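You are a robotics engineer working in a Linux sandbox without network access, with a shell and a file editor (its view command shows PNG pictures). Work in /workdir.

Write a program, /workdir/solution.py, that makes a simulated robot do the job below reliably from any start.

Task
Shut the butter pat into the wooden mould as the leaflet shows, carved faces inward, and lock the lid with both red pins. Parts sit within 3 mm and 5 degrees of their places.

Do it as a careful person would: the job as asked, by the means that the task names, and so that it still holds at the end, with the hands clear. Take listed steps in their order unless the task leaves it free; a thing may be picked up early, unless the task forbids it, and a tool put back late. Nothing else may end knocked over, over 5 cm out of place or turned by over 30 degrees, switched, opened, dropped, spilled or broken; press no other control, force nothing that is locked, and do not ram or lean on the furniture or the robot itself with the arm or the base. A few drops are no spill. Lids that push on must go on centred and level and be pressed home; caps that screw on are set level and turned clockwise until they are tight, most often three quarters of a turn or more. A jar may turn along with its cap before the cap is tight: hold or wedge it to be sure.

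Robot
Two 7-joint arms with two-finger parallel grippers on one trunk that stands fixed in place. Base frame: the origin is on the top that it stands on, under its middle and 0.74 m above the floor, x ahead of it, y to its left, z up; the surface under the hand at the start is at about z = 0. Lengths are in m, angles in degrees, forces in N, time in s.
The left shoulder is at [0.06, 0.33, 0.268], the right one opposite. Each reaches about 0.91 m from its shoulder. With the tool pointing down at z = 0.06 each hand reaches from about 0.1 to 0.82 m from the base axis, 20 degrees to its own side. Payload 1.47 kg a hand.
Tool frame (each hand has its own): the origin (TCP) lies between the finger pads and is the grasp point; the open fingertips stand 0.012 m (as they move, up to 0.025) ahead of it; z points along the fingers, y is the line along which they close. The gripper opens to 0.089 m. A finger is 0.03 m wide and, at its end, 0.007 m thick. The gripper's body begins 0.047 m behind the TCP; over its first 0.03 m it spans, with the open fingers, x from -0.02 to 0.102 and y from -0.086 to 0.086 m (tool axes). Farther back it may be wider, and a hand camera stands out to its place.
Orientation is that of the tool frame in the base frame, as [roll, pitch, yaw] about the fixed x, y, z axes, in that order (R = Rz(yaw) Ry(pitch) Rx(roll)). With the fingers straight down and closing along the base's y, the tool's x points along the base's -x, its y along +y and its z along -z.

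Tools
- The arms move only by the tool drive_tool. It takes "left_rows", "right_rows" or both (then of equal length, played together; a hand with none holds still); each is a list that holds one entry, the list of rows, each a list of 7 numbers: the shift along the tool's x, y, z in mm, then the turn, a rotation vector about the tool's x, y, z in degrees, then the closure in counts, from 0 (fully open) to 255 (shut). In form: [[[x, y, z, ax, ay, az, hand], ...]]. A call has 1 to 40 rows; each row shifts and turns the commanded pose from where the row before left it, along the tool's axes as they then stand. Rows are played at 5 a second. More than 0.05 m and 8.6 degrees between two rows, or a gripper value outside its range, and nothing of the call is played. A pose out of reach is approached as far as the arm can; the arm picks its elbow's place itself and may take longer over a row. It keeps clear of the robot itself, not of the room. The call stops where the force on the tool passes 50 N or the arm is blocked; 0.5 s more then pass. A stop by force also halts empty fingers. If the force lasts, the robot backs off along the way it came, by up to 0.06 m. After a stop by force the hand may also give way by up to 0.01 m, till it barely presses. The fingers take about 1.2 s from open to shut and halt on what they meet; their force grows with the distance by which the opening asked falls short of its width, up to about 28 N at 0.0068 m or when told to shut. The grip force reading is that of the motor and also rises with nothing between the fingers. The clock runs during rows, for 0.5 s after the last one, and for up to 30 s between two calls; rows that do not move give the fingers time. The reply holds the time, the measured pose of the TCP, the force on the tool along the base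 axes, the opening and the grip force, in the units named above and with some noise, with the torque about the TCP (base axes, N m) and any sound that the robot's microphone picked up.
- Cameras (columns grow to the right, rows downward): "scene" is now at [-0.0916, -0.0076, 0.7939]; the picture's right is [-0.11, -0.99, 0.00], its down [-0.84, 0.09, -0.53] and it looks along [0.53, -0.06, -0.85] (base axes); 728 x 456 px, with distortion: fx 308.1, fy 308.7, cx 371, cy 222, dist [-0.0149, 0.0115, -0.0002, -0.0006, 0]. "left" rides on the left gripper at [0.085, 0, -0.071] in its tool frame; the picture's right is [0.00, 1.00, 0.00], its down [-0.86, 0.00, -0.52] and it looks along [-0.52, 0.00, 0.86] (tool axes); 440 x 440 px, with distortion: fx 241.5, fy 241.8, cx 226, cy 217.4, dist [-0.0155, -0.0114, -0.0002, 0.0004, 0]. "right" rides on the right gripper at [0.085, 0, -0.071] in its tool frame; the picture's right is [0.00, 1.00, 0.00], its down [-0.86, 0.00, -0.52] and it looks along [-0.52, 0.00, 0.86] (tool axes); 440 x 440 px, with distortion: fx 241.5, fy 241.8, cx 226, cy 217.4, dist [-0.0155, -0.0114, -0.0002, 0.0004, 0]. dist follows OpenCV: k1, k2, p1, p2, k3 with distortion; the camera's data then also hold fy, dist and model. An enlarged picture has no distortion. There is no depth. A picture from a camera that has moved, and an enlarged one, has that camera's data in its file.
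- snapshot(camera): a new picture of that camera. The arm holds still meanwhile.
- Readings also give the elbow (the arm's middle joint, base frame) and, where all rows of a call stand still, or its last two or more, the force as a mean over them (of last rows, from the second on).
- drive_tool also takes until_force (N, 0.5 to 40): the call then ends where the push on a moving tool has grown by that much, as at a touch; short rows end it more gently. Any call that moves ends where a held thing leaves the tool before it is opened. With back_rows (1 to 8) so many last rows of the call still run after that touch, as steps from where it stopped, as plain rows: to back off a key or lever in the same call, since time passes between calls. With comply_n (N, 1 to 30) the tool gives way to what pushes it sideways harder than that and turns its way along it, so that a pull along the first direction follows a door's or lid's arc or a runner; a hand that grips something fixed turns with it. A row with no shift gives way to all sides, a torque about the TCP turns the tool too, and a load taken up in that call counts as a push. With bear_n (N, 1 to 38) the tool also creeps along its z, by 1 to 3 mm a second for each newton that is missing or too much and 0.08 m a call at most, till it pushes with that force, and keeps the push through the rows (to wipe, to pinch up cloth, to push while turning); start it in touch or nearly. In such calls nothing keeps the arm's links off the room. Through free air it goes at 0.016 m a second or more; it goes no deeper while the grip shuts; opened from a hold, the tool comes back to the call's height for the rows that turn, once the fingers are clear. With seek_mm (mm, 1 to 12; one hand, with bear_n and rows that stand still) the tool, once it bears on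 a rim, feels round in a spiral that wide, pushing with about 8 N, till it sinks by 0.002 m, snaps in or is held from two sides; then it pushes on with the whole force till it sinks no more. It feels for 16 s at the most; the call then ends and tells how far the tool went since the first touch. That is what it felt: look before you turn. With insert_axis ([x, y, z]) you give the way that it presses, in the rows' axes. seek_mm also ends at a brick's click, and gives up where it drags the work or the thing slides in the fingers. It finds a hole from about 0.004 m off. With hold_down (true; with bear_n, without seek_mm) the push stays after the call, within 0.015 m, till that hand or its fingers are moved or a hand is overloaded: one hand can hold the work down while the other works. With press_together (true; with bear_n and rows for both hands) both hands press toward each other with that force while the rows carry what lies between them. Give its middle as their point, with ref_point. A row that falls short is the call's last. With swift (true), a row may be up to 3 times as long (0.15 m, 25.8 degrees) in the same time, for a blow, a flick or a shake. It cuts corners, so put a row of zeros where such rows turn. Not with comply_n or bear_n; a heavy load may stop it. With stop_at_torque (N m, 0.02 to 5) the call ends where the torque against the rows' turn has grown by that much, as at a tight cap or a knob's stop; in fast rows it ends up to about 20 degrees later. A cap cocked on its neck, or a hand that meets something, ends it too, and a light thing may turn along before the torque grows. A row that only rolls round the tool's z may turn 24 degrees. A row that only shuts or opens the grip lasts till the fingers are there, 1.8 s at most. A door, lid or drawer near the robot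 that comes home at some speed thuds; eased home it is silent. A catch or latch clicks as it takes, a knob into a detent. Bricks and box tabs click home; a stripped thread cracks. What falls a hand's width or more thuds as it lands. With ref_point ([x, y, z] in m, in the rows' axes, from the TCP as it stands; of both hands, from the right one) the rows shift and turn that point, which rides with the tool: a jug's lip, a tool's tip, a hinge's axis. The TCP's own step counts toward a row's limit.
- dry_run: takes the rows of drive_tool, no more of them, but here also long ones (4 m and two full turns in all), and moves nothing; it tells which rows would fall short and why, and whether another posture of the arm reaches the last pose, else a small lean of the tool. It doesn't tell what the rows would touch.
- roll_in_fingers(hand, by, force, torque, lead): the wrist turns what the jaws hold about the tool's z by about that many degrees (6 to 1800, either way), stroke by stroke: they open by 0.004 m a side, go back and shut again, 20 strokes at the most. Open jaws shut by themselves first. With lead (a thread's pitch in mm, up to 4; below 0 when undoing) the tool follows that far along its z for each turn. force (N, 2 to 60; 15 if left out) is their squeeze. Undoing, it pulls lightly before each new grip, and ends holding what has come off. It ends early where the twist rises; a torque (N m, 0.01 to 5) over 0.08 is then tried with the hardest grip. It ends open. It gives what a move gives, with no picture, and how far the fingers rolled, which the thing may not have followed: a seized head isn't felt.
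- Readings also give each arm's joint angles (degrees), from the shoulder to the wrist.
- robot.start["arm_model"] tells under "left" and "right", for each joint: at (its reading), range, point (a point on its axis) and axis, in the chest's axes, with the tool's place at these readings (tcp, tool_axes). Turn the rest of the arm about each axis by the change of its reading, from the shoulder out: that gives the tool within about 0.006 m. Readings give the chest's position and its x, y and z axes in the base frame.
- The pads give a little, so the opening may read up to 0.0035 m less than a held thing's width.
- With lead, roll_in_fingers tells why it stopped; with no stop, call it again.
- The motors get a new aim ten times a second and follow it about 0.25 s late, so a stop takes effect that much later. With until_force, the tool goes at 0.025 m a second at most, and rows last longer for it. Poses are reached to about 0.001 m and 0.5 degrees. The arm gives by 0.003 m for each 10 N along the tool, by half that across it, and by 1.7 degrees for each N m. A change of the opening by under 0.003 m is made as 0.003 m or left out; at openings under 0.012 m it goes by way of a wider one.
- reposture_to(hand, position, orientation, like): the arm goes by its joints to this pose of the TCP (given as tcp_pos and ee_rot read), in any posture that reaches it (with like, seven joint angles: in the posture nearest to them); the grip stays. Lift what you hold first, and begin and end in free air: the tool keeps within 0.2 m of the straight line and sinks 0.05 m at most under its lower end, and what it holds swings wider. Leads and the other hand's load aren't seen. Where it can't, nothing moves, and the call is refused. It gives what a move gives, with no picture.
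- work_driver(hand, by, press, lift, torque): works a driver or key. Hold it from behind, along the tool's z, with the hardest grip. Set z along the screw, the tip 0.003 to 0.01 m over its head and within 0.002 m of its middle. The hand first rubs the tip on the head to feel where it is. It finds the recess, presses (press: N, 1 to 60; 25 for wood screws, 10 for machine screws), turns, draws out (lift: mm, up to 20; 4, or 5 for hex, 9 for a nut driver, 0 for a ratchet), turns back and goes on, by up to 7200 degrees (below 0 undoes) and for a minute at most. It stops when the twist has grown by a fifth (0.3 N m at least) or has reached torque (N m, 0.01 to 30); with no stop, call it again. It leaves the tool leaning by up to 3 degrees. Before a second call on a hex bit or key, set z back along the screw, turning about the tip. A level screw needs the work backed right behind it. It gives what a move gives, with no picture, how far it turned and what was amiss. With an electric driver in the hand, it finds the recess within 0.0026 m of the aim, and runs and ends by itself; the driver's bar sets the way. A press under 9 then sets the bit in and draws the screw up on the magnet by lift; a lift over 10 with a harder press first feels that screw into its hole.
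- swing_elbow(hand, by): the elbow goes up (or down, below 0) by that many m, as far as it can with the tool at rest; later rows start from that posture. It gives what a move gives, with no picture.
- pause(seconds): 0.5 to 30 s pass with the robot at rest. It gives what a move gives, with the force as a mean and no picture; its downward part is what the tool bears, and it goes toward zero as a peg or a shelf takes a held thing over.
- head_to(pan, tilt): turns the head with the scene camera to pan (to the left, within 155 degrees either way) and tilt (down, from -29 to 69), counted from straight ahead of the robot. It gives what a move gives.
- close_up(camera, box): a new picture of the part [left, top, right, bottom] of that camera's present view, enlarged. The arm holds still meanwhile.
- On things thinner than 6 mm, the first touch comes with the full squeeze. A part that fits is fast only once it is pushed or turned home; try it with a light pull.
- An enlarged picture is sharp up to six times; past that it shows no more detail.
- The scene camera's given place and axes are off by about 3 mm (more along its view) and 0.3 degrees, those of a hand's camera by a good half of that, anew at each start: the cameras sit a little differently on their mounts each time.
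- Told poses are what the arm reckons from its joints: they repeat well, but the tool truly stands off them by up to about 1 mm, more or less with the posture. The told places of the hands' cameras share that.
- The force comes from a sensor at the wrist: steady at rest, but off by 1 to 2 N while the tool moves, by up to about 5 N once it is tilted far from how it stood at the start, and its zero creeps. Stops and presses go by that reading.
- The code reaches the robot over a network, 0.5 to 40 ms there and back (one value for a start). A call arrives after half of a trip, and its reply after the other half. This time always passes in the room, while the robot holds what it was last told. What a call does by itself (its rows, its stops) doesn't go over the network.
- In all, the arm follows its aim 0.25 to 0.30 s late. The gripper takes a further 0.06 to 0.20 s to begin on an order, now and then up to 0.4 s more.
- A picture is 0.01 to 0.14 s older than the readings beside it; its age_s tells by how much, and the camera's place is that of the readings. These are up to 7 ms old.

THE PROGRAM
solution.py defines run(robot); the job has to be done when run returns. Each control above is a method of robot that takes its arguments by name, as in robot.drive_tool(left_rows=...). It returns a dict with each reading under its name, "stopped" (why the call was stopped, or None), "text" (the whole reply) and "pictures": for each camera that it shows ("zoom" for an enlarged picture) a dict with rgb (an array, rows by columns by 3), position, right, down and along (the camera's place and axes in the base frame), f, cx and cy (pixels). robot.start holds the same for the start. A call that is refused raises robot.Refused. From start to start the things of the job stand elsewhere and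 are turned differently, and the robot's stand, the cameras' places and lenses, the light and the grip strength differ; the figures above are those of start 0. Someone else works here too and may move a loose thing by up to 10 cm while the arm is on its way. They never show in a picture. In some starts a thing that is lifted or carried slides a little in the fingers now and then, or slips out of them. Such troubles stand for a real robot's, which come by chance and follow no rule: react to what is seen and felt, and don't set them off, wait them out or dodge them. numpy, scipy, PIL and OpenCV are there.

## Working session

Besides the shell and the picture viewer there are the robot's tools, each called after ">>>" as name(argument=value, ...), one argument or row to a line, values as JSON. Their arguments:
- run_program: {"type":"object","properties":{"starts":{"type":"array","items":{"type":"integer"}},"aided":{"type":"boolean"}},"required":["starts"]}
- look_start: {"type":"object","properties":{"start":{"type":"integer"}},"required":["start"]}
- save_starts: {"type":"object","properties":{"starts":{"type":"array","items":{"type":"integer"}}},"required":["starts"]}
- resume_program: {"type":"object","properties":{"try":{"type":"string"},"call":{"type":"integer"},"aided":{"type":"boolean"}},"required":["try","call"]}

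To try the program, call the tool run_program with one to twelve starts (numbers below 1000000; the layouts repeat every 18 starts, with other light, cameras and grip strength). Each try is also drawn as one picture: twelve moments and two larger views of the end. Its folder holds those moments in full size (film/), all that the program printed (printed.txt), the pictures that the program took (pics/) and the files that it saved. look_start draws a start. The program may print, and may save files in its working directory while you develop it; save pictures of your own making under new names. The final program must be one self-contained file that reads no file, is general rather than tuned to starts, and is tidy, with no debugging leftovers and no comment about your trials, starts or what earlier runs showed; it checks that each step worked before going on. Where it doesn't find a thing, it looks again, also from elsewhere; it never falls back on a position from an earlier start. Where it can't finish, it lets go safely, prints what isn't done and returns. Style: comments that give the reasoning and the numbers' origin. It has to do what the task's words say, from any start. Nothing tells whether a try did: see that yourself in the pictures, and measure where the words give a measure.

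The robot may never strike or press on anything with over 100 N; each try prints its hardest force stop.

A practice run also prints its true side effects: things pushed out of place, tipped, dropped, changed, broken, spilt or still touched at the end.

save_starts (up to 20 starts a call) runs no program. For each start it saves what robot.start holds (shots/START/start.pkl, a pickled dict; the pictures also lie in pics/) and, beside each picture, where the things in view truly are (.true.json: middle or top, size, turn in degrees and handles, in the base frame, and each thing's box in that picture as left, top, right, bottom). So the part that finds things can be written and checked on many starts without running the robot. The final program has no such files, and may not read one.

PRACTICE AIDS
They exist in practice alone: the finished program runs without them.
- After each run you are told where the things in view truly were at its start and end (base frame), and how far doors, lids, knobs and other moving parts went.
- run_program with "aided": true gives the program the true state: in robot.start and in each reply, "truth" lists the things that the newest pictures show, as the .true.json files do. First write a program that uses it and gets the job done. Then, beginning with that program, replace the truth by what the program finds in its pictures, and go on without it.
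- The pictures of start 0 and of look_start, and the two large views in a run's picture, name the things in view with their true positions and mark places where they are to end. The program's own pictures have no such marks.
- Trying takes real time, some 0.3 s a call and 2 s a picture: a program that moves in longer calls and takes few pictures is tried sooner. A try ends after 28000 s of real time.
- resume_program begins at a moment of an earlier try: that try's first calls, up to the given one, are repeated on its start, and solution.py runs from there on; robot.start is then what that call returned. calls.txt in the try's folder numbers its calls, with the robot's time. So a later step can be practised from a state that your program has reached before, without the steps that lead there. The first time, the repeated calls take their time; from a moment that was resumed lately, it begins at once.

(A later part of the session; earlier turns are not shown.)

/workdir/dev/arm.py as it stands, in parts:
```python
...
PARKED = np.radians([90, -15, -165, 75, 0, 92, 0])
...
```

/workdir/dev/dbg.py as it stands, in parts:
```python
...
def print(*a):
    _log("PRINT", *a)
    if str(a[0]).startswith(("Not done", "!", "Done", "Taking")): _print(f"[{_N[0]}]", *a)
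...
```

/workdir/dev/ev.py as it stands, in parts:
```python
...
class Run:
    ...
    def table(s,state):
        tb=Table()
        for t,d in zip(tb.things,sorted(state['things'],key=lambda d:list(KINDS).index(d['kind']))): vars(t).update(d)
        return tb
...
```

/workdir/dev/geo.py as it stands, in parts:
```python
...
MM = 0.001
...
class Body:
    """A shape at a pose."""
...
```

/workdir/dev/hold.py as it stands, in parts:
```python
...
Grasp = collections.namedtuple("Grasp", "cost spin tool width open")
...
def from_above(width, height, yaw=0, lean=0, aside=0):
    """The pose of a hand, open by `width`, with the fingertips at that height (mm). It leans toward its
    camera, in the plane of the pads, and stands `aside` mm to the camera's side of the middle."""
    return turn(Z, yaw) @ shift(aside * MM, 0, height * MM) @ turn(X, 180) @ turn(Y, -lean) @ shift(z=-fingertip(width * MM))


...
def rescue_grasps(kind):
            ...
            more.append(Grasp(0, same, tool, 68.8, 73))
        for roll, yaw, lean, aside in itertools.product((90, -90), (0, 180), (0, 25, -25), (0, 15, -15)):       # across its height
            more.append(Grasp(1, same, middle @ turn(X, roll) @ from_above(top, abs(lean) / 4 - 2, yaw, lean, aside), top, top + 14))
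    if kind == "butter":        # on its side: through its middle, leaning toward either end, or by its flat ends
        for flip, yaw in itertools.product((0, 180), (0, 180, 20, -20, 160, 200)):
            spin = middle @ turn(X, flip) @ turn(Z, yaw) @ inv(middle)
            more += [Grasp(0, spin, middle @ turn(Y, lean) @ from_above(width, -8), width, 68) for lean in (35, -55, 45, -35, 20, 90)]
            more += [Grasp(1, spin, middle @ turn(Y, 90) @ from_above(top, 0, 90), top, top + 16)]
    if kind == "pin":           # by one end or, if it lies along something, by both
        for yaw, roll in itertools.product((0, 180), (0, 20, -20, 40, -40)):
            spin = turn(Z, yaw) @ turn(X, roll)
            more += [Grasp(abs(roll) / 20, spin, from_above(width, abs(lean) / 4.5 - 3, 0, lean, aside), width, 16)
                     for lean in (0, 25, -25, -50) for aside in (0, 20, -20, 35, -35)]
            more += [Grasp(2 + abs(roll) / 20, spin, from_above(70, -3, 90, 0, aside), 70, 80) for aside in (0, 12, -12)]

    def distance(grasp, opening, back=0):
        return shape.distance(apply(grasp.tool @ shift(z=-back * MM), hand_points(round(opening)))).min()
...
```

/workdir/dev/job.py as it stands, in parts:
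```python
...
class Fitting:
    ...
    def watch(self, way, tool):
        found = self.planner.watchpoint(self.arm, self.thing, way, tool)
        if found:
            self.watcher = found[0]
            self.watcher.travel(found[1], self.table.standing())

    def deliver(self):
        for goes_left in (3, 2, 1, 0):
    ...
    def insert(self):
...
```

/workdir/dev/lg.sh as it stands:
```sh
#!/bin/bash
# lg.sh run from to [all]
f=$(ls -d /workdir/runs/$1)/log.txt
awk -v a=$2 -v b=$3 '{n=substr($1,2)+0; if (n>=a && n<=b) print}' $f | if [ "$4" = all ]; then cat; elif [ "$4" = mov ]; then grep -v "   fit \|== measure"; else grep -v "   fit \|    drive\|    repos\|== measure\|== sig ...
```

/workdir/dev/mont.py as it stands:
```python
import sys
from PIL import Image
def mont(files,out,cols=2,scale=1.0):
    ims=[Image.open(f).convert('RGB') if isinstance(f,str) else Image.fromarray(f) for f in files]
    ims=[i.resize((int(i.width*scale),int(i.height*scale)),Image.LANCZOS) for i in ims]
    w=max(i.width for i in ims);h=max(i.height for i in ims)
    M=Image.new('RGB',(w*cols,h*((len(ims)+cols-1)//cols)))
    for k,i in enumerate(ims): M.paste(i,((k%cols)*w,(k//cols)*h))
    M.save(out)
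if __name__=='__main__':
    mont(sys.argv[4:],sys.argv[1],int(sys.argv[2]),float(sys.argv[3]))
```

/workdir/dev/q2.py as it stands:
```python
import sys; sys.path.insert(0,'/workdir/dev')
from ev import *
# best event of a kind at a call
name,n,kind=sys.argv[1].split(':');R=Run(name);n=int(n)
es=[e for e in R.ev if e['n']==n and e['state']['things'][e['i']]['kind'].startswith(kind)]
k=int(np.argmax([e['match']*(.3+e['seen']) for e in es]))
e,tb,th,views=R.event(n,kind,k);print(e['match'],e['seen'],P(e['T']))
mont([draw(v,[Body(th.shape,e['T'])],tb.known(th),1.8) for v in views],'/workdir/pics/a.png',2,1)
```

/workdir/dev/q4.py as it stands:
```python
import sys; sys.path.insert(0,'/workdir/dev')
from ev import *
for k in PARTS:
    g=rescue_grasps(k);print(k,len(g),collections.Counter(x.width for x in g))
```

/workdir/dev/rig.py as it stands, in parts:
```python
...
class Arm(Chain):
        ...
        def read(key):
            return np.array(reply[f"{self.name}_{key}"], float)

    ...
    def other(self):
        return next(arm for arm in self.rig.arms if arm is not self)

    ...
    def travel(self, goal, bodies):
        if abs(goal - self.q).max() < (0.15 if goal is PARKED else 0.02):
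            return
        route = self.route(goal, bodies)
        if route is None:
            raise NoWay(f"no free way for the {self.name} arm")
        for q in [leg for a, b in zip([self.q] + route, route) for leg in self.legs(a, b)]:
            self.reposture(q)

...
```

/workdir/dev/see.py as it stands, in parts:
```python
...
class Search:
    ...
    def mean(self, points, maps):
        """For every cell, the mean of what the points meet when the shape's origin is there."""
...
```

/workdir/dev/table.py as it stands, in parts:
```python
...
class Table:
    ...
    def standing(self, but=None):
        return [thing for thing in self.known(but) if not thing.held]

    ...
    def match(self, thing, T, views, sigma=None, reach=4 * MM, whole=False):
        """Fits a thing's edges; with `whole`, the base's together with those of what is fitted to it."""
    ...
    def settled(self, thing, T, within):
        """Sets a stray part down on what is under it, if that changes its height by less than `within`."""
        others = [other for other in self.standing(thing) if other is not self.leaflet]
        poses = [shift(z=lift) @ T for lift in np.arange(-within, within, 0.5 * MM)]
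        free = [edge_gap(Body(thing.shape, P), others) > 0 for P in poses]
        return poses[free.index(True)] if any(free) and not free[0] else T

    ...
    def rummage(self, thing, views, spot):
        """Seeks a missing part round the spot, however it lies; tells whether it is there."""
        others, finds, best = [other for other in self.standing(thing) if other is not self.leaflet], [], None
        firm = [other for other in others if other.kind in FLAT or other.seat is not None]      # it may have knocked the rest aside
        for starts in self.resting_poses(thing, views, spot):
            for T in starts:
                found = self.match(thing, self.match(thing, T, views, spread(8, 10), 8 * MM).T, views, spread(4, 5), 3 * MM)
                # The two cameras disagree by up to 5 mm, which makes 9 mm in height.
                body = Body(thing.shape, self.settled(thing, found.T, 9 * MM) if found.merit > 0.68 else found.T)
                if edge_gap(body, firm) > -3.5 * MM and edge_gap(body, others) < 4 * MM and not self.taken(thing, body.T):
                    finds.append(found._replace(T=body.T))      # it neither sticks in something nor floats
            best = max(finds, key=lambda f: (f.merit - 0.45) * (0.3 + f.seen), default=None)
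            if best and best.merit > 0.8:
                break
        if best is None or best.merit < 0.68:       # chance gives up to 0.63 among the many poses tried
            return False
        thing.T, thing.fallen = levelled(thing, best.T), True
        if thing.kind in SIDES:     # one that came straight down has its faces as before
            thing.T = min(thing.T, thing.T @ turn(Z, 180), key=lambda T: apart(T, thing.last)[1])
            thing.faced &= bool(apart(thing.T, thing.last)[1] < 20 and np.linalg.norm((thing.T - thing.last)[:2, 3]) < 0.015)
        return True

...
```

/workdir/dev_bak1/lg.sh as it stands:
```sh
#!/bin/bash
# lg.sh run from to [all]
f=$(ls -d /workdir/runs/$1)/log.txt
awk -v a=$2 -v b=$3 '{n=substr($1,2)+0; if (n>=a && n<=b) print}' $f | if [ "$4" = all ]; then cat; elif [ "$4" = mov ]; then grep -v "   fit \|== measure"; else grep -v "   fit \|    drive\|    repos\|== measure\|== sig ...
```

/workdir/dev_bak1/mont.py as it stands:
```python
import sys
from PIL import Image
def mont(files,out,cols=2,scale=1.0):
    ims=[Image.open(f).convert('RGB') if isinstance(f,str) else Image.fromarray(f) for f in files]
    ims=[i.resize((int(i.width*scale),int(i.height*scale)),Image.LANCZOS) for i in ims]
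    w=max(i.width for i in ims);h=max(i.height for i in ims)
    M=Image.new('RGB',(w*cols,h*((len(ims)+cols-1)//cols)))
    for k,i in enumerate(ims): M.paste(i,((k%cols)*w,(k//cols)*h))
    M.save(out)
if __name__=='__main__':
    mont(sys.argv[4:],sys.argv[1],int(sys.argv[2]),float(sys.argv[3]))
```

```bash
cd /workdir; dev/lg.sh 021_start84 410 415 all | cut -c1-150 | awk '/fit lid/{c++; if(c>6 && c<22) next} {print}'; python3 dev/q2.py 021_start84:415:lid
```

```text
[410 559s]     drive r 25 (213.5,105.2,195.8 y101.3 t15.3) F[-0.3 -0.6 -1.4] o29.7 g27.8  
[411 559s]      fit base 1 m0.86 q0.75 s0.13 (214.5,110.2,-0.8 y11.2 t0.2) [ 1.05 -1.13 -0.12  0.05 -0.02  0.18]
[411 559s]      fit base 1 m0.72 q0.68 s0.20 (215.5,109.8,-0.1 y10.8 t0.0) [ 0.03 -1.3  -0.13  0.04 -0.01 -0.19]
[411 559s]      fit base 1 m0.55 q0.47 s0.22 (206.7,108.4,0.0 y11.0 t0.0) [-0.63 -0.55  0.01  0.01 -0.01  0.04]
[411 559s]      fit base 1 m0.57 q0.50 s0.23 (225.7,112.0,-0.0 y11.0 t0.0) [ 0.65  0.84 -0.03  0.04  0.01 -0.02]
[411 559s]      fit base 1 m0.89 q0.78 s0.13 (214.3,110.1,-0.1 y11.2 t0.1) [-1.16  0.53 -0.01  0.08 -0.    0.41]
[411 559s]      fit base 1 m0.67 q0.51 s0.13 (210.1,109.3,0.0 y11.2 t0.0) [ 3.47  0.23 -0.    0.01  0.01  0.19]
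[411 559s]      fit base 1 m0.58 q0.49 s0.15 (224.5,112.1,-0.0 y11.2 t0.1) [-1.17  0.35  0.03  0.02 -0.01  0.21]
[412 562s]     repos l 0 (334.8,689.6,499.4 y54.6 t3.9) F[ 0.1 -0.9  0.4] o66.1 g0.1  dq5
[413 566s]     repos l 0 (412.3,229.9,205.0 y-149.0 t76.1) F[ 0.9 -0.5 -1.7] o66.4 g0.1  dq0
[413 566s] == insert lid
[413 566s] == sight lid
[414 566s]      fit base 1 m0.83 q0.76 s0.14 (214.6,110.2,-0.2 y11.2 t0.2) [ 0.36 -0.01 -0.06  0.09  0.04  0.03]
[415 566s]      fit base 1 m0.85 q0.85 s0.50 (213.7,111.6,-2.4 y10.8 t0.1) [-0.62  1.58 -2.22 -0.1  -0.02 -0.42]
[415 566s] == measure lid   
[415 566s]      fit lid 2 m0.29 q0.30 s0.86 (212.0,109.4,139.4 y11.0 t1.3) [-1.15 -0.83  0.27 -1.22 -0.65 -0.17]
[415 566s]      fit lid 2 m0.20 q0.22 s0.82 (216.1,99.3,144.5 y10.7 t2.9) [ 0.99  1.58  2.65 -3.12  0.45 -0.4 ]
[415 566s]      fit lid 2 m0.24 q0.24 s0.83 (215.3,101.7,137.8 y11.3 t3.0) [0.62 2.49 1.74 2.74 0.53 0.13]
[415 566s]      fit lid 2 m0.22 q0.24 s0.85 (215.1,101.4,131.9 y10.5 t1.1) [ 0.39  0.72  1.69 -1.28  0.3  -0.6 ]
[415 566s]      fit lid 2 m0.25 q0.26 s0.87 (215.4,104.1,125.7 y10.1 t3.3) [ 1.18  1.72  1.28  3.12  0.4  -1.1 ]
[415 566s]      fit lid 2 m0.30 q0.32 s0.84 (214.4,104.0,144.1 y11.4 t0.9) [ 0.15  0.71  0.74 -0.87  0.85  0.28]
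[415 566s]      fit lid 2 m0.50 q0.48 s0.86 (213.6,109.6,143.0 y8.1 t2.4) [ 0.18  1.07 -0.08  0.47 -0.06 -0.84]
[415 566s] TROUBLE in measure the lid isn't where it should be
[415 566s] TROUBLE in sight the lid isn't where it should be
[415 566s] TROUBLE in insert the lid isn't where it should be
[415 566s] TROUBLE in run the lid isn't where it should be
[415 566s] PRINT Taking stock again, as the lid isn't where it should be.
[415 566s] == recover lid
[415 566s] == clear_hand lid
[415 566s] == withdraw lid
0.49975475281343773 0.8576051779935275 (213.6,109.6,143.0 y8.1 t2.4)
```

View /workdir/pics/a.png

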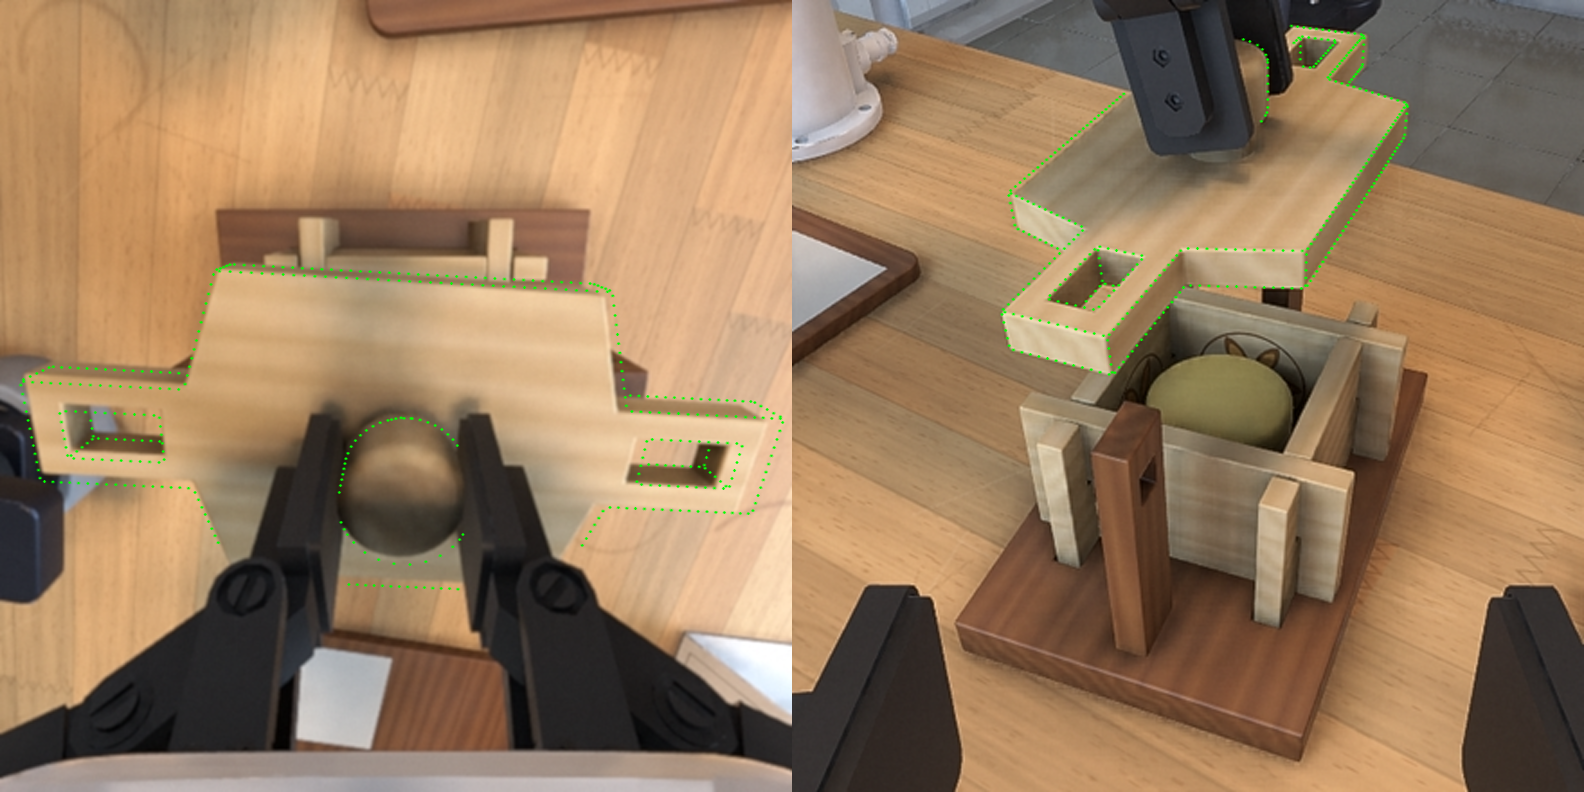

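```bash
cd /workdir; cat > dev/st.py <<'E'
import sys,glob,re,collections,numpy as np
S=collections.defaultdict(list)
for pat in sys.argv[1:]:
  for f in sorted(glob.glob(f'/workdir/runs/{pat}/log.txt')):
    kind=None;cur=None;name=f.split('/')[-2][4:]
    for l in open(f):
        m=re.match(r'\[(\d+) (\d+)s\] (.*)',l)
        if not m: continue
        t=m.group(3)
        if t.startswith('== insert'): kind=t[10:].strip();cur=dict(name=name,n=m.group(1),m=[],gates=0,sights=0,stops=0,slid=[],end=None,drags=0,meas=0);S[kind].append(cur)
        elif t.startswith('== run') or t.startswith('== recover'): cur=None
        elif cur is not None:
            if t.startswith('== pass_gate'): cur['gates']+=1
            if t.startswith('== centre_butter'): cur['drags']+=1
            if t.startswith('  slid'): cur['m'].append(float(t.rsplit('m',1)[1]));cur['slid'].append(np.array(t.split('[')[1].split(']')[0].split(),float))
            if t.startswith('  off seat'): cur['end']=np.array(t.split('[')[1].split(']')[0].split(),float);cur['meas']+=1
            if 'force on the tool' in t and 'drive' in t: cur['stops']+=1
np.set_printoptions(precision=1,suppress=True,linewidth=200)
for k,v in S.items():
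    ok=[c for c in v if c['end'] is not None]
    print(k,len(v),'done',len(ok),'sights',collections.Counter(len(c['m']) for c in ok),'stops',dict(collections.Counter(c['stops'] for c in ok)),'meas',dict(collections.Counter(c['meas'] for c in ok)))
    print('   min match',sorted(round(min(c['m']),2) for c in v if c['m'])[:8],' end max',np.abs([c['end'] for c in ok]).max(0),'rms',np.sqrt(np.mean(np.square([c['end'] for c in ok]),0)))
    med=np.median([len(c['m']) for c in ok])
    print('   long:',[(c['name'],c['n'],len(c['m'])) for c in ok if len(c['m'])>med+1],'failed:',[(c['name'],c['n']) for c in v if c['end'] is None])
E
python3 dev/st.py '019*' '021*'
```

```text
tall side 32 done 32 sights Counter({3: 32}) stops {0: 5, 1: 27} meas {1: 32}
   min match [0.71, 0.73, 0.8, 0.82, 0.83, 0.84, 0.84, 0.84]  end max [0.9 0.9 0.8 0.6 0.3 0.4] rms [0.4 0.4 0.3 0.2 0.1 0.2]
   long: [] failed: []
low side 32 done 32 sights Counter({4: 31, 6: 1}) stops {1: 25, 0: 6, 2: 1} meas {1: 32}
   min match [0.79, 0.79, 0.79, 0.79, 0.79, 0.8, 0.81, 0.82]  end max [1.1 1.2 1.6 0.6 1.  0.6] rms [0.5 0.5 0.4 0.2 0.3 0.2]
   long: [('start82', '223', 6)] failed: []
butter 16 done 16 sights Counter({3: 16}) stops {0: 16} meas {3: 2, 2: 6, 1: 8}
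   min match [0.68, 0.69, 0.7, 0.72, 0.73, 0.75, 0.76, 0.77]  end max [2.  1.5 1.7 0.4 1.6 0. ] rms [0.8 0.8 0.9 0.2 0.6 0. ]
   long: [] failed: []
lid 17 done 16 sights Counter({3: 16}) stops {1: 12, 0: 4} meas {1: 16}
   min match [0.58, 0.7, 0.71, 0.71, 0.72, 0.72, 0.79, 0.79]  end max [0.5 0.9 0.4 1.  0.3 0.3] rms [0.3 0.4 0.2 0.4 0.2 0.2]
   long: [] failed: [('start84', '413')]
pin 34 done 32 sights Counter({3: 29, 5: 2, 4: 1}) stops {0: 29, 1: 3} meas {3: 28, 4: 4}
   min match [0.7, 0.79, 0.81, 0.81, 0.81, 0.85, 0.85, 0.85]  end max [1.3 0.9 1.1 0.  1.1 1.1] rms [0.7 0.4 0.8 0.  0.3 0.4]
   long: [('start80', '480', 5), ('start88', '465', 5)] failed: [('start84', '598'), ('start90', '449')]
```

```bash
cd /workdir; dev/lg.sh 021_start90 445 479 all | awk '/fit pin/{c++; if(c>2) next} !/fit pin/{c=0} {print}' | cut -c1-160 | grep -v "TROUBLE\|== measure" | tail -50;  dev/lg.sh 021_start90 479 479 all | grep "fit pin" | sort -t q -k2 -r | head -3; dev/lg.sh 021_start90 480 530 | grep -v "^\[[0-9]* [0-9]*s\]       \(leaf\|board\|rack\|tall\|low\|lid\|butter\)" | head -30
```

```text
[454 534s]      fit base 1 m0.71 q0.67 s0.14 (451.9,-88.9,-1.4 y64.6 t0.3) [-0.51 -1.35  0.07 -0.09  0.16  0.91]
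[454 534s]      fit base 1 m0.20 q0.21 s0.07 (433.7,-72.9,0.1 y63.6 t0.0) [-0.11 -0.53  0.01 -0.   -0.   -0.8 ]
[454 534s]      fit base 1 m0.12 q0.13 s0.16 (456.1,-107.1,0.1 y73.1 t0.0) [ 1.52  0.3  -0.    0.   -0.01  0.13]
[455 534s]      fit base 2 m0.80 q0.77 s0.09 (452.5,-89.0,-1.8 y64.7 t0.2) [-0.05  0.01 -0.01 -0.03  0.03 -0.04]
[456 534s]      fit base 1 m0.77 q0.75 s0.45 (447.7,-88.1,2.1 y64.3 t0.3) [-1.24  4.66  3.92  0.46 -0.24 -0.41]
[456 534s]      fit pin 2 m0.93 q0.89 s0.50 (540.6,-43.5,93.7 y154.3 t0.3) [-0.21 -0.35  0.02  0.   -0.04 -0.01]
[456 534s]      fit pin 3 m0.89 q0.82 s0.49 (540.8,-43.5,93.7 y154.2 t0.2) [-0.19 -0.   -0.   -0.   -0.1  -0.09]
[456 534s]   slid [-0.4  -0.36  0.02  0.   -0.14 -0.1 ] off seat [-60.56  -0.62  -0.29  -0.27   0.    -0.48] m0.89
[457 536s]     drive r 1 (538.7,-42.6,114.1 y154.7 t0.7) F[-0.9  0.7 -0.2] o9.6 g27.8  
[457 536s] PRINT Taking stock again, as the pin has slid too far in the fingers.
[457 536s] == recover pin
[457 536s] == clear_hand pin
[457 536s] == withdraw pin
[458 537s]     drive r 1 (540.9,-43.9,113.7 y154.6 t0.7) F[-0.8  0.4 -0.4] o9.6 g27.5  
[459 539s]     drive r 6 (541.1,-44.1,143.5 y154.6 t0.7) F[-1.   0.4 -0.4] o9.6 g28.5  
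[460 541s]     drive r 5 (541.0,-43.8,164.1 y154.6 t0.7) F[-1.   0.5 -0.6] o9.6 g27.8  
[460 541s] == lay_down pin
[460 541s] == carry pin 
[461 543s]     repos l 0 (529.6,523.7,484.1 y64.6 t18.6) F[-0.3  0.2 -0.8] o54.8 g0.1  dq2
[462 546s]     repos l 0 (187.8,849.3,370.3 y75.4 t4.4) F[-0.3 -0.3 -0.4] o54.8 g0.0  dq8
[463 549s]     drive r 11 (441.0,159.8,165.9 y149.9 t0.9) F[-0.9  0.1 -0.2] o9.6 g28.4  
[464 555s]     drive r 26 (441.7,159.8,38.7 y150.0 t0.8) F[-1.1  0.4 -0.4] o9.6 g28.3  
[465 556s]     drive r 5 (442.1,160.3,25.1 y150.0 t0.8) F[-0.8  0.7  0.1] o9.6 g27.9 stopped in row 5 (right hand): the force on the tool changed by as much as 
[466 557s]     pause r 0 (441.9,159.0,25.2 y150.0 t0.8) F[-0.9  0.5  0. ] o9.6 g27.6  
[467 558s]     drive r 1 (442.0,159.1,25.4 y150.0 t0.8) F[-0.7  0.9  0.1] o19.6 g0.0  
[468 560s]     drive r 7 (442.2,158.9,60.3 y149.9 t0.8) F[-0.8  0.5 -0.5] o19.6 g0.2  
[468 560s] == withdraw pin
[469 562s]     drive r 6 (442.1,159.3,90.8 y149.9 t0.8) F[-1.   0.3 -0.3] o19.6 g0.0  
[470 566s]     drive r 15 (441.4,159.5,164.9 y150.0 t0.8) F[-1.2  0.3 -0.6] o19.6 g0.0  
[470 566s] == retrieve  pin
[470 566s] == look_twice   0.15
[471 568s]     repos r 0 (742.7,-94.2,510.7 y131.2 t50.3) F[-1.6  1.6 -0.8] o19.6 g0.0  dq1
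[472 570s]     repos r 0 (527.3,9.5,181.4 y120.4 t55.9) F[-1.6  2.1  1. ] o19.6 g0.1  dq0
[473 570s]      fit base 1 m0.92 q0.75 s0.04 (450.9,-88.0,-1.8 y64.1 t0.2) [ 0.22  1.88  0.04  0.06  0.   -0.55]
[473 570s]      fit base 1 m0.84 q0.74 s0.15 (451.1,-87.6,-0.1 y63.5 t0.1) [ 0.81 -2.53 -0.13 -0.07  0.01  2.89]
[473 570s]      fit base 1 m0.13 q0.17 s0.17 (445.9,-74.8,-0.1 y54.8 t0.0) [ 2.16 -2.7  -0.06 -0.01  0.01  0.13]
[473 570s]      fit base 1 m0.18 q0.20 s0.15 (455.4,-74.9,-0.0 y54.2 t0.0) [ 0.63 -0.71 -0.03 -0.01  0.02 -0.42]
[473 570s]      fit base 1 m0.92 q0.74 s0.04 (451.6,-88.1,-0.2 y64.2 t0.1) [-0.21 -0.69 -0.12 -0.04  0.03  0.62]
[473 570s]      fit base 1 m0.29 q0.28 s0.07 (449.8,-76.7,-0.1 y55.4 t0.0) [ 0.71 -4.27 -0.04 -0.   -0.    0.66]
[473 570s]      fit base 1 m0.19 q0.23 s0.05 (455.4,-75.7,-0.0 y54.4 t0.0) [-0.63 -0.39 -0.   -0.   -0.    0.2 ]
[474 574s]     repos r 0 (636.9,-409.4,430.0 y53.8 t21.8) F[-1.2  0.7 -0.8] o19.6 g0.0  dq4
[475 577s]     repos r 0 (292.5,-844.1,552.0 y-40.5 t30.0) F[-0.6 -0.5 -1.4] o19.6 g0.1  dq5
[476 578s]     repos r 0 (188.0,-849.0,369.9 y-75.7 t4.1) F[-0.6  0.7 -0.4] o19.6 g0.0  dq8
[477 580s]     repos l 0 (523.4,421.0,402.4 y70.4 t21.1) F[-0.4 -0.8 -0.4] o54.8 g0.0  dq2
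[478 582s]     repos l 0 (353.3,9.6,181.4 y59.7 t56.2) F[-1.1 -1.6 -1.5] o54.8 g0.1  dq2
[479 582s]      fit base 1 m0.79 q0.69 s0.07 (449.9,-88.8,-4.2 y64.7 t0.3) [-1.07  0.5  -2.37 -0.05  0.07  0.56]
[479 582s]      fit pin 2 m0.88 q0.85 s1.00 (437.8,164.6,-5.7 y150.4 t1.9) [  5.39  -2.67 -11.2    0.    -1.9    0.35]
[479 582s]      fit pin 2 m0.89 q0.85 s1.00 (437.7,164.6,-5.8 y150.4 t1.9) [ 0.02 -0.03 -0.08  0.   -0.02  0.02]
[479 582s]       found None True
[479 582s] == survey 
[479 582s]      fit pin 2 m0.88 q0.85 s1.00 (437.8,164.6,-5.7 y150.4 t1.9) [  5.39  -2.67 -11.2    0.    -1.9    0.35]
[479 582s]      fit pin 2 m0.89 q0.85 s1.00 (437.8,164.6,-5.7 y-29.6 t1.9) [ -4.29   6.78 -10.72  -0.     1.87   0.45]
[479 582s]      fit pin 2 m0.89 q0.85 s1.00 (437.7,164.6,-5.8 y150.4 t1.9) [ 0.02 -0.03 -0.08  0.   -0.02  0.02]
[489 600s]       base (450.9,-88.0,-1.8 y64.1 t0.2)  
[489 600s]       pin (439.0,162.2,4.9 y150.3 t0.1)  
[489 600s]       pin (418.0,-157.7,93.6 y154.2 t0.2)  fitted
[489 600s] == review 
[489 600s] == look_twice   0.13
[498 619s]       review True [ -1.11   0.68  19.54   0.18  -0.31 -90.01] [-77.63  -1.15  94.95   0.26  -0.26  89.83]
[498 619s] == run pin
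[498 619s] == lodged pin
[498 619s] == approach pin
[498 619s] == choose pin
[503 633s] == hover pin
[511 638s] == pick pin
[515 644s] == bring pin
[515 644s] == carry pin 
[519 654s] == insert pin
[521 654s]   slid [-1.04  0.08 -2.46 -0.    0.3   0.37] off seat [-58.97   0.18  41.02   0.06   0.24   0.04] m0.96
[522 656s] == pass_gate pin 0.05
[526 659s]   slid [ 0.39  0.23  0.12  0.    0.1  -0.24] off seat [-59.64  -0.87  -0.29   0.15   0.36  -0.  ] m0.97
```

```bash
cd /workdir; cat > dev/q5.py <<'E'
import sys; sys.path.insert(0,'/workdir/dev')
from ev import *
TR={80:(419,-75),81:(243,94),83:(456,-97),84:(215,111),85:(325,-252),86:(415,-116),87:(193,116.5),88:(292.5,131.5),89:(200,-105),90:(451,-88),91:(255,103.5)}
rows=[]
for s,(x,y) in TR.items():
    R=Run(f'021_start{s}');per={}
    for e in R.ev:
        k=e['state']['things'][e['i']]['kind']
        if k=='base' and len(e['views'])==1 and e['views'][0] and e['match']>.8 and e['seen']>.35:
            V=e['viewT'][0];d=e['T'][:3,3]*1e3-[x,y,0];dist=np.linalg.norm(e['T'][:3,3]-V[:3,3])
            if np.linalg.norm(d)<12: per.setdefault((e['views'][0][1],dist>.3),[]).append(np.r_[d@V[:3,:3],d,dist*1e3])
    for k,v in sorted(per.items()): print(s,k[0][0],'far ' if k[1] else 'near',len(v),np.mean(v,0).round(1),np.std(v,0)[:3].round(1));rows.append(np.r_[k[1],np.mean(v,0)])
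rows=np.array(rows)
for f in (0,1): print(f,rows[rows[:,0]==f].mean(0),rows[rows[:,0]==f].std(0))
E
python3 dev/q5.py
```

```text
80 l near 14 [  0.7  -1.1   1.1  -0.1   0.4  -1.6 244. ] [0.8 0.5 0.6]
80 l far  17 [ -0.    0.4   0.6   0.3  -0.1  -0.7 384.9] [0.4 0.7 0.6]
80 r near 8 [ -1.   -1.2   1.6  -0.8   0.5  -2.1 249. ] [0.1 0.7 0.3]
80 r far  18 [ -0.8  -1.1   1.7  -1.1   0.3  -1.8 404.4] [0.7 0.8 0.4]
81 l near 12 [ -0.6   1.3   2.4  -2.    1.3  -0.9 243.8] [0.8 0.6 0.3]
81 l far  8 [  0.7   0.4   2.6  -1.3  -0.6  -2.4 408.8] [0.1 0.8 0.3]
81 r near 8 [ -1.4   0.5   2.6  -0.9  -1.5  -2.4 235.6] [0.7 0.5 0.5]
81 r far  23 [ -0.6   1.6   2.8  -1.3  -0.9  -2.8 391.7] [0.7 0.5 0.5]
83 l near 9 [  0.   -0.3   2.    1.4   0.5  -1.5 239.6] [0.8 0.3 0.5]
83 l far  19 [ -0.6   1.1   1.9   0.2   0.3  -2.1 403.9] [0.9 0.8 0.6]
83 r near 7 [ -0.4  -1.4   0.3   0.8   0.2  -1.2 255. ] [0.2 0.2 0.2]
83 r far  13 [ -0.3  -1.2   0.6   0.8   0.6  -1.3 393.5] [0.9 0.5 0.2]
84 l near 13 [  0.8   0.4   1.3  -0.7   0.9  -0.9 249.1] [0.3 0.5 0.6]
84 l far  23 [  1.3   0.9   1.9  -0.9   0.7  -2.1 396.2] [0.3 0.4 0.3]
84 r near 5 [ -0.2  -0.2   1.7   0.6  -0.5  -1.8 235.9] [0.3 1.  0.6]
84 r far  9 [ -0.3   1.2   2.2  -0.5   0.3  -2.5 388.8] [0.2 0.4 0.5]
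85 l near 13 [ -0.2  -1.8  -0.6   1.7  -0.2  -0.6 242.1] [0.5 0.4 0.4]
85 l far  25 [ -1.   -0.9   0.2   1.   -1.1   0.2 393.7] [0.5 0.5 0.8]
85 r near 5 [ -0.6  -1.9   0.7  -0.2   0.9  -1.9 245.5] [0.3 0.2 0.5]
85 r far  13 [ -0.5  -0.6   1.3  -0.2   1.2  -1.  381.7] [0.6 0.6 0.4]
86 l near 16 [ -1.7   0.    1.8  -1.3   1.   -1.3 241.7] [1.  0.6 0.5]
86 l far  23 [ -1.5   1.4   1.5  -0.1   0.6  -2.4 385.6] [0.4 1.2 0.8]
86 r near 10 [ -1.9   0.2   1.7  -1.7   0.4  -1.3 246.4] [0.3 0.9 0.6]
86 r far  17 [ -1.1   0.4   2.1  -0.4   1.2  -1.  402.4] [0.7 0.4 0.6]
87 l near 3 [  1.1  -3.8  -0.3   0.6  -2.9  -2.7 261.1] [0.1 0.2 0.3]
87 l far  18 [ -2.2  -2.3  -0.3  -0.3  -3.2  -0.  400.8] [0.4 0.6 0.6]
87 r near 13 [  0.8  -1.    1.1   0.8  -0.7  -1.5 231.3] [0.8 0.6 0.2]
87 r far  18 [ -0.5   0.2   0.9  -0.6  -0.5  -0.9 388.5] [0.7 0.5 0.2]
88 l near 8 [  1.2  -1.2   1.    1.4  -0.6  -1.4 250.9] [0.4 0.8 0.7]
88 l far  19 [  0.3  -1.1   1.1   0.5  -1.2  -0.7 399.1] [1.1 0.9 0.9]
88 r near 8 [ -0.7  -1.8   0.5   0.9  -1.2  -1.8 243.6] [0.2 1.3 0.6]
88 r far  11 [  0.7   0.6   1.2   1.    0.   -1.6 384.2] [0.9 1.  0.4]
89 l near 16 [ -0.3  -0.1   2.   -1.    0.3  -1.6 246. ] [0.6 0.6 0.5]
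89 l far  22 [  0.4  -0.5   2.   -1.1  -1.2  -1.3 408.4] [0.2 0.5 0.3]
89 r near 8 [ -0.3   0.7   2.5  -1.7  -0.7  -1.3 252.5] [0.1 0.5 0.6]
89 r far  16 [ -0.1   1.3   2.   -0.4  -0.7  -2.2 397.4] [0.6 0.7 0.2]
90 l near 11 [ -2.3   1.1   0.1  -1.4  -0.7   0.6 237.1] [0.6 0.3 0.2]
90 l far  20 [ -2.7   2.5  -0.1   0.6   0.8  -0.4 391.8] [0.5 0.5 0.7]
90 r near 8 [  0.7   0.7   2.4  -2.1   0.3  -1.5 244.5] [0.1 0.3 0.4]
90 r far  6 [  0.6   0.8   2.2  -1.1  -0.2  -2.2 347. ] [0.9 0.7 0.6]
91 l near 15 [  1.8  -0.2   1.2  -1.   -1.5  -1.2 252.8] [0.2 0.6 0.5]
91 l far  16 [ -0.2   0.1   2.5  -0.4  -1.2  -2.1 404.6] [0.4 0.5 0.8]
91 r near 8 [  0.5  -0.3   0.6  -0.3  -0.2  -0.8 233. ] [0.4 0.4 0.3]
91 r far  32 [ -0.4   1.4   0.7   0.1  -1.   -1.4 390.7] [1.3 0.7 0.8]
0 [  0.    -0.19  -0.51   1.25  -0.32  -0.17  -1.39 244.57] [0.   1.04 1.16 0.9  1.16 0.98 0.65 7.27]
1 [  1.    -0.41   0.3    1.44  -0.24  -0.26  -1.48 393.1 ] [ 0.    0.92  1.12  0.87  0.71  1.02  0.82 12.74]
```

```bash
cd /workdir; for s in 80 81 82 83 84 85 86 87 88 89 90 91; do echo -n "$s: "; grep -o "== survey\|== search.*\|== check_on\|== read_faces\|base isn't where.*\|keeps moving\|REFUSED" runs/021_start$s/log.txt | sort | uniq -c | tr '\n' ';' | tr -s ' '; echo; done
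python3 - <<'E'
p='dev/rig.py';s=open(p).read()
s=s.replace('''        if abs(goal - self.q).max() < (0.15 if goal is PARKED else 0.02):
''','''        if abs(goal - self.q).max() < (0.3 if goal is PARKED else 0.02):       # there the robot picks an elbow 10 degrees off
''')
open(p,'w').write(s)
p='dev/table.py';s=open(p).read()
s=s.replace('''                # The two cameras disagree by up to 5 mm, which makes 9 mm in height.
                body = Body(thing.shape, self.settled(thing, found.T, 9 * MM) if''','''                # Two cameras may be 3 mm off each, which makes 12 mm in height.
                body = Body(thing.shape, self.settled(thing, found.T, 12 * MM) if''')
open(p,'w').write(s)
p='dev/job.py';s=open(p).read()
s=s.replace('''        if found:
            self.watcher = found[0]
            self.watcher.travel(found[1], self.table.standing())
''','''        if found:
            with contextlib.suppress(NoWay):
                self.arm.other.travel(found[1], self.table.standing())
                self.watcher = self.arm.other
''')
open(p,'w').write(s)
p='dev/hold.py';s=open(p).read()
s=s.replace('''    if kind == "pin":           # by one end''','''    if kind == "lid":           # by its knob, from any side
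        more += [Grasp(abs(lean) / 30, same, from_above(width, 36, yaw, lean), width, 44)
                 for yaw in range(0, 360, 30) for lean in (0, 25, -25, -50)]
    if kind == "pin":           # by one end''')
open(p,'w').write(s)
E
python3 dev/q4.py
```

```text
80:  2 == read_faces; 2 == survey;
81:  1 == survey;
82:  3 == survey;
83:  2 == read_faces; 1 == survey;
84:  1 == check_on; 5 == survey;
85:  1 == search butter; 2 == survey;
86:  2 == read_faces; 2 == survey;
87:  1 == survey;
88:  3 == survey;
89:  1 == search butter; 2 == survey;
90:  2 == read_faces; 2 == survey;
91:  1 == read_faces; 5 == survey; 1 REFUSED;
tall side 130 Counter({68.8: 48, 10: 46, np.float64(68.0): 36})
low side 142 Counter({68.8: 60, 10: 46, np.float64(60.0): 36})
lid 68 Counter({30: 68})
butter 132 Counter({56: 120, np.float64(46.0): 12})
pin 288 Counter({10: 278, 70: 10})
```

```bash
cd /workdir; ls; ls dev; wc -l dev/{geo,parts,see,table,arm,rig,hold,job}.py; cat dev/b.sh; cat dev/drop.py
```

```text
__pycache__
dev
dev_bak1
pics
runs
shots
solution.py
start0
tab.py
arm.py
b.sh
build.py
c1.py
c2.py
d2.py
data.py
dbg.py
dims.py
drop.py
e1.py
e2.py
e3.py
ev.py
f1.py
f2.py
f3.py
fing.py
geo.py
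h1.py
h2.py
hold.py
job.py
job_v1.py
job_v2.py
k1.py
kin.py
lg.sh
mont.py
mot.py
p1.py
p2.py
p3.py
p4.py
parts.py
q1.py
q2.py
q3.py
q4.py
q5.py
rect.py
rig.py
rs.py
see.py
shapes.py
st.py
t1.py
t2.py
t3.py
table.py
tr.py
x1.py
x2.py
x3.py
   299 dev/geo.py
    61 dev/parts.py
   153 dev/see.py
   317 dev/table.py
   219 dev/arm.py
   295 dev/rig.py
   320 dev/hold.py
   611 dev/job.py
  2275 total
#!/bin/bash
cd /workdir; python3 dev/build.py geo parts see table arm rig hold job $@; python3 -m py_compile solution.py && wc -l solution.py
from job import *


# dev only: drops the carried part on the way
GOES = 60
_DROPS = collections.Counter(); _RNG = [None]; _ARMED = [None]
_MAXDROPS = {"tall side": 3, "low side": 3, "butter": 1, "lid": 1, "pin": 2}
_bring = Fitting.bring
def _drop_bring(self):
    if _RNG[0] is None: _RNG[0] = np.random.default_rng(int(abs(self.rig.robot.start["left_tcp_pos"][0]) * 1e4))
    _ARMED[0] = self if _DROPS[self.kind] < _MAXDROPS[self.kind] and _RNG[0].random() < 0.8 else None
    try: _bring(self)
    finally: _ARMED[0] = None
Fitting.bring = _drop_bring
_move = Arm.move
def _drop_move(self, *poses):
    f = _ARMED[0]
    if f is None or f.arm is not self or len(poses) < 3: return _move(self, *poses)
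    _ARMED[0] = None; _DROPS[f.kind] += 1
    way = [T for A, B in zip((self.aim,) + poses, poses) for T in between(A, B, 0.025, 7)]
    k = int(_RNG[0].integers(1, len(way))); way = way + [way[-1]] * 3
    if k > 30: self.drive(way[:k - 20]); way = way[k - 20:]; k = 20
    rows = self.rows(way[:k + 3])
    for row in rows[k:]: row[6] = int(round(255 * (1 - (f.grasp.width + 8) * MM / WIDEST)))
    self.rig.call("drive_tool", **{f"{self.name}_rows": [rows]}); self.aim = way[k + 2]
    self.drive([self.aim] * 4)
    _log("DROPPED", f.kind, k, len(way) - 3)
    raise Trouble(f"dropped the {f.kind}")
Arm.move = _drop_move
```

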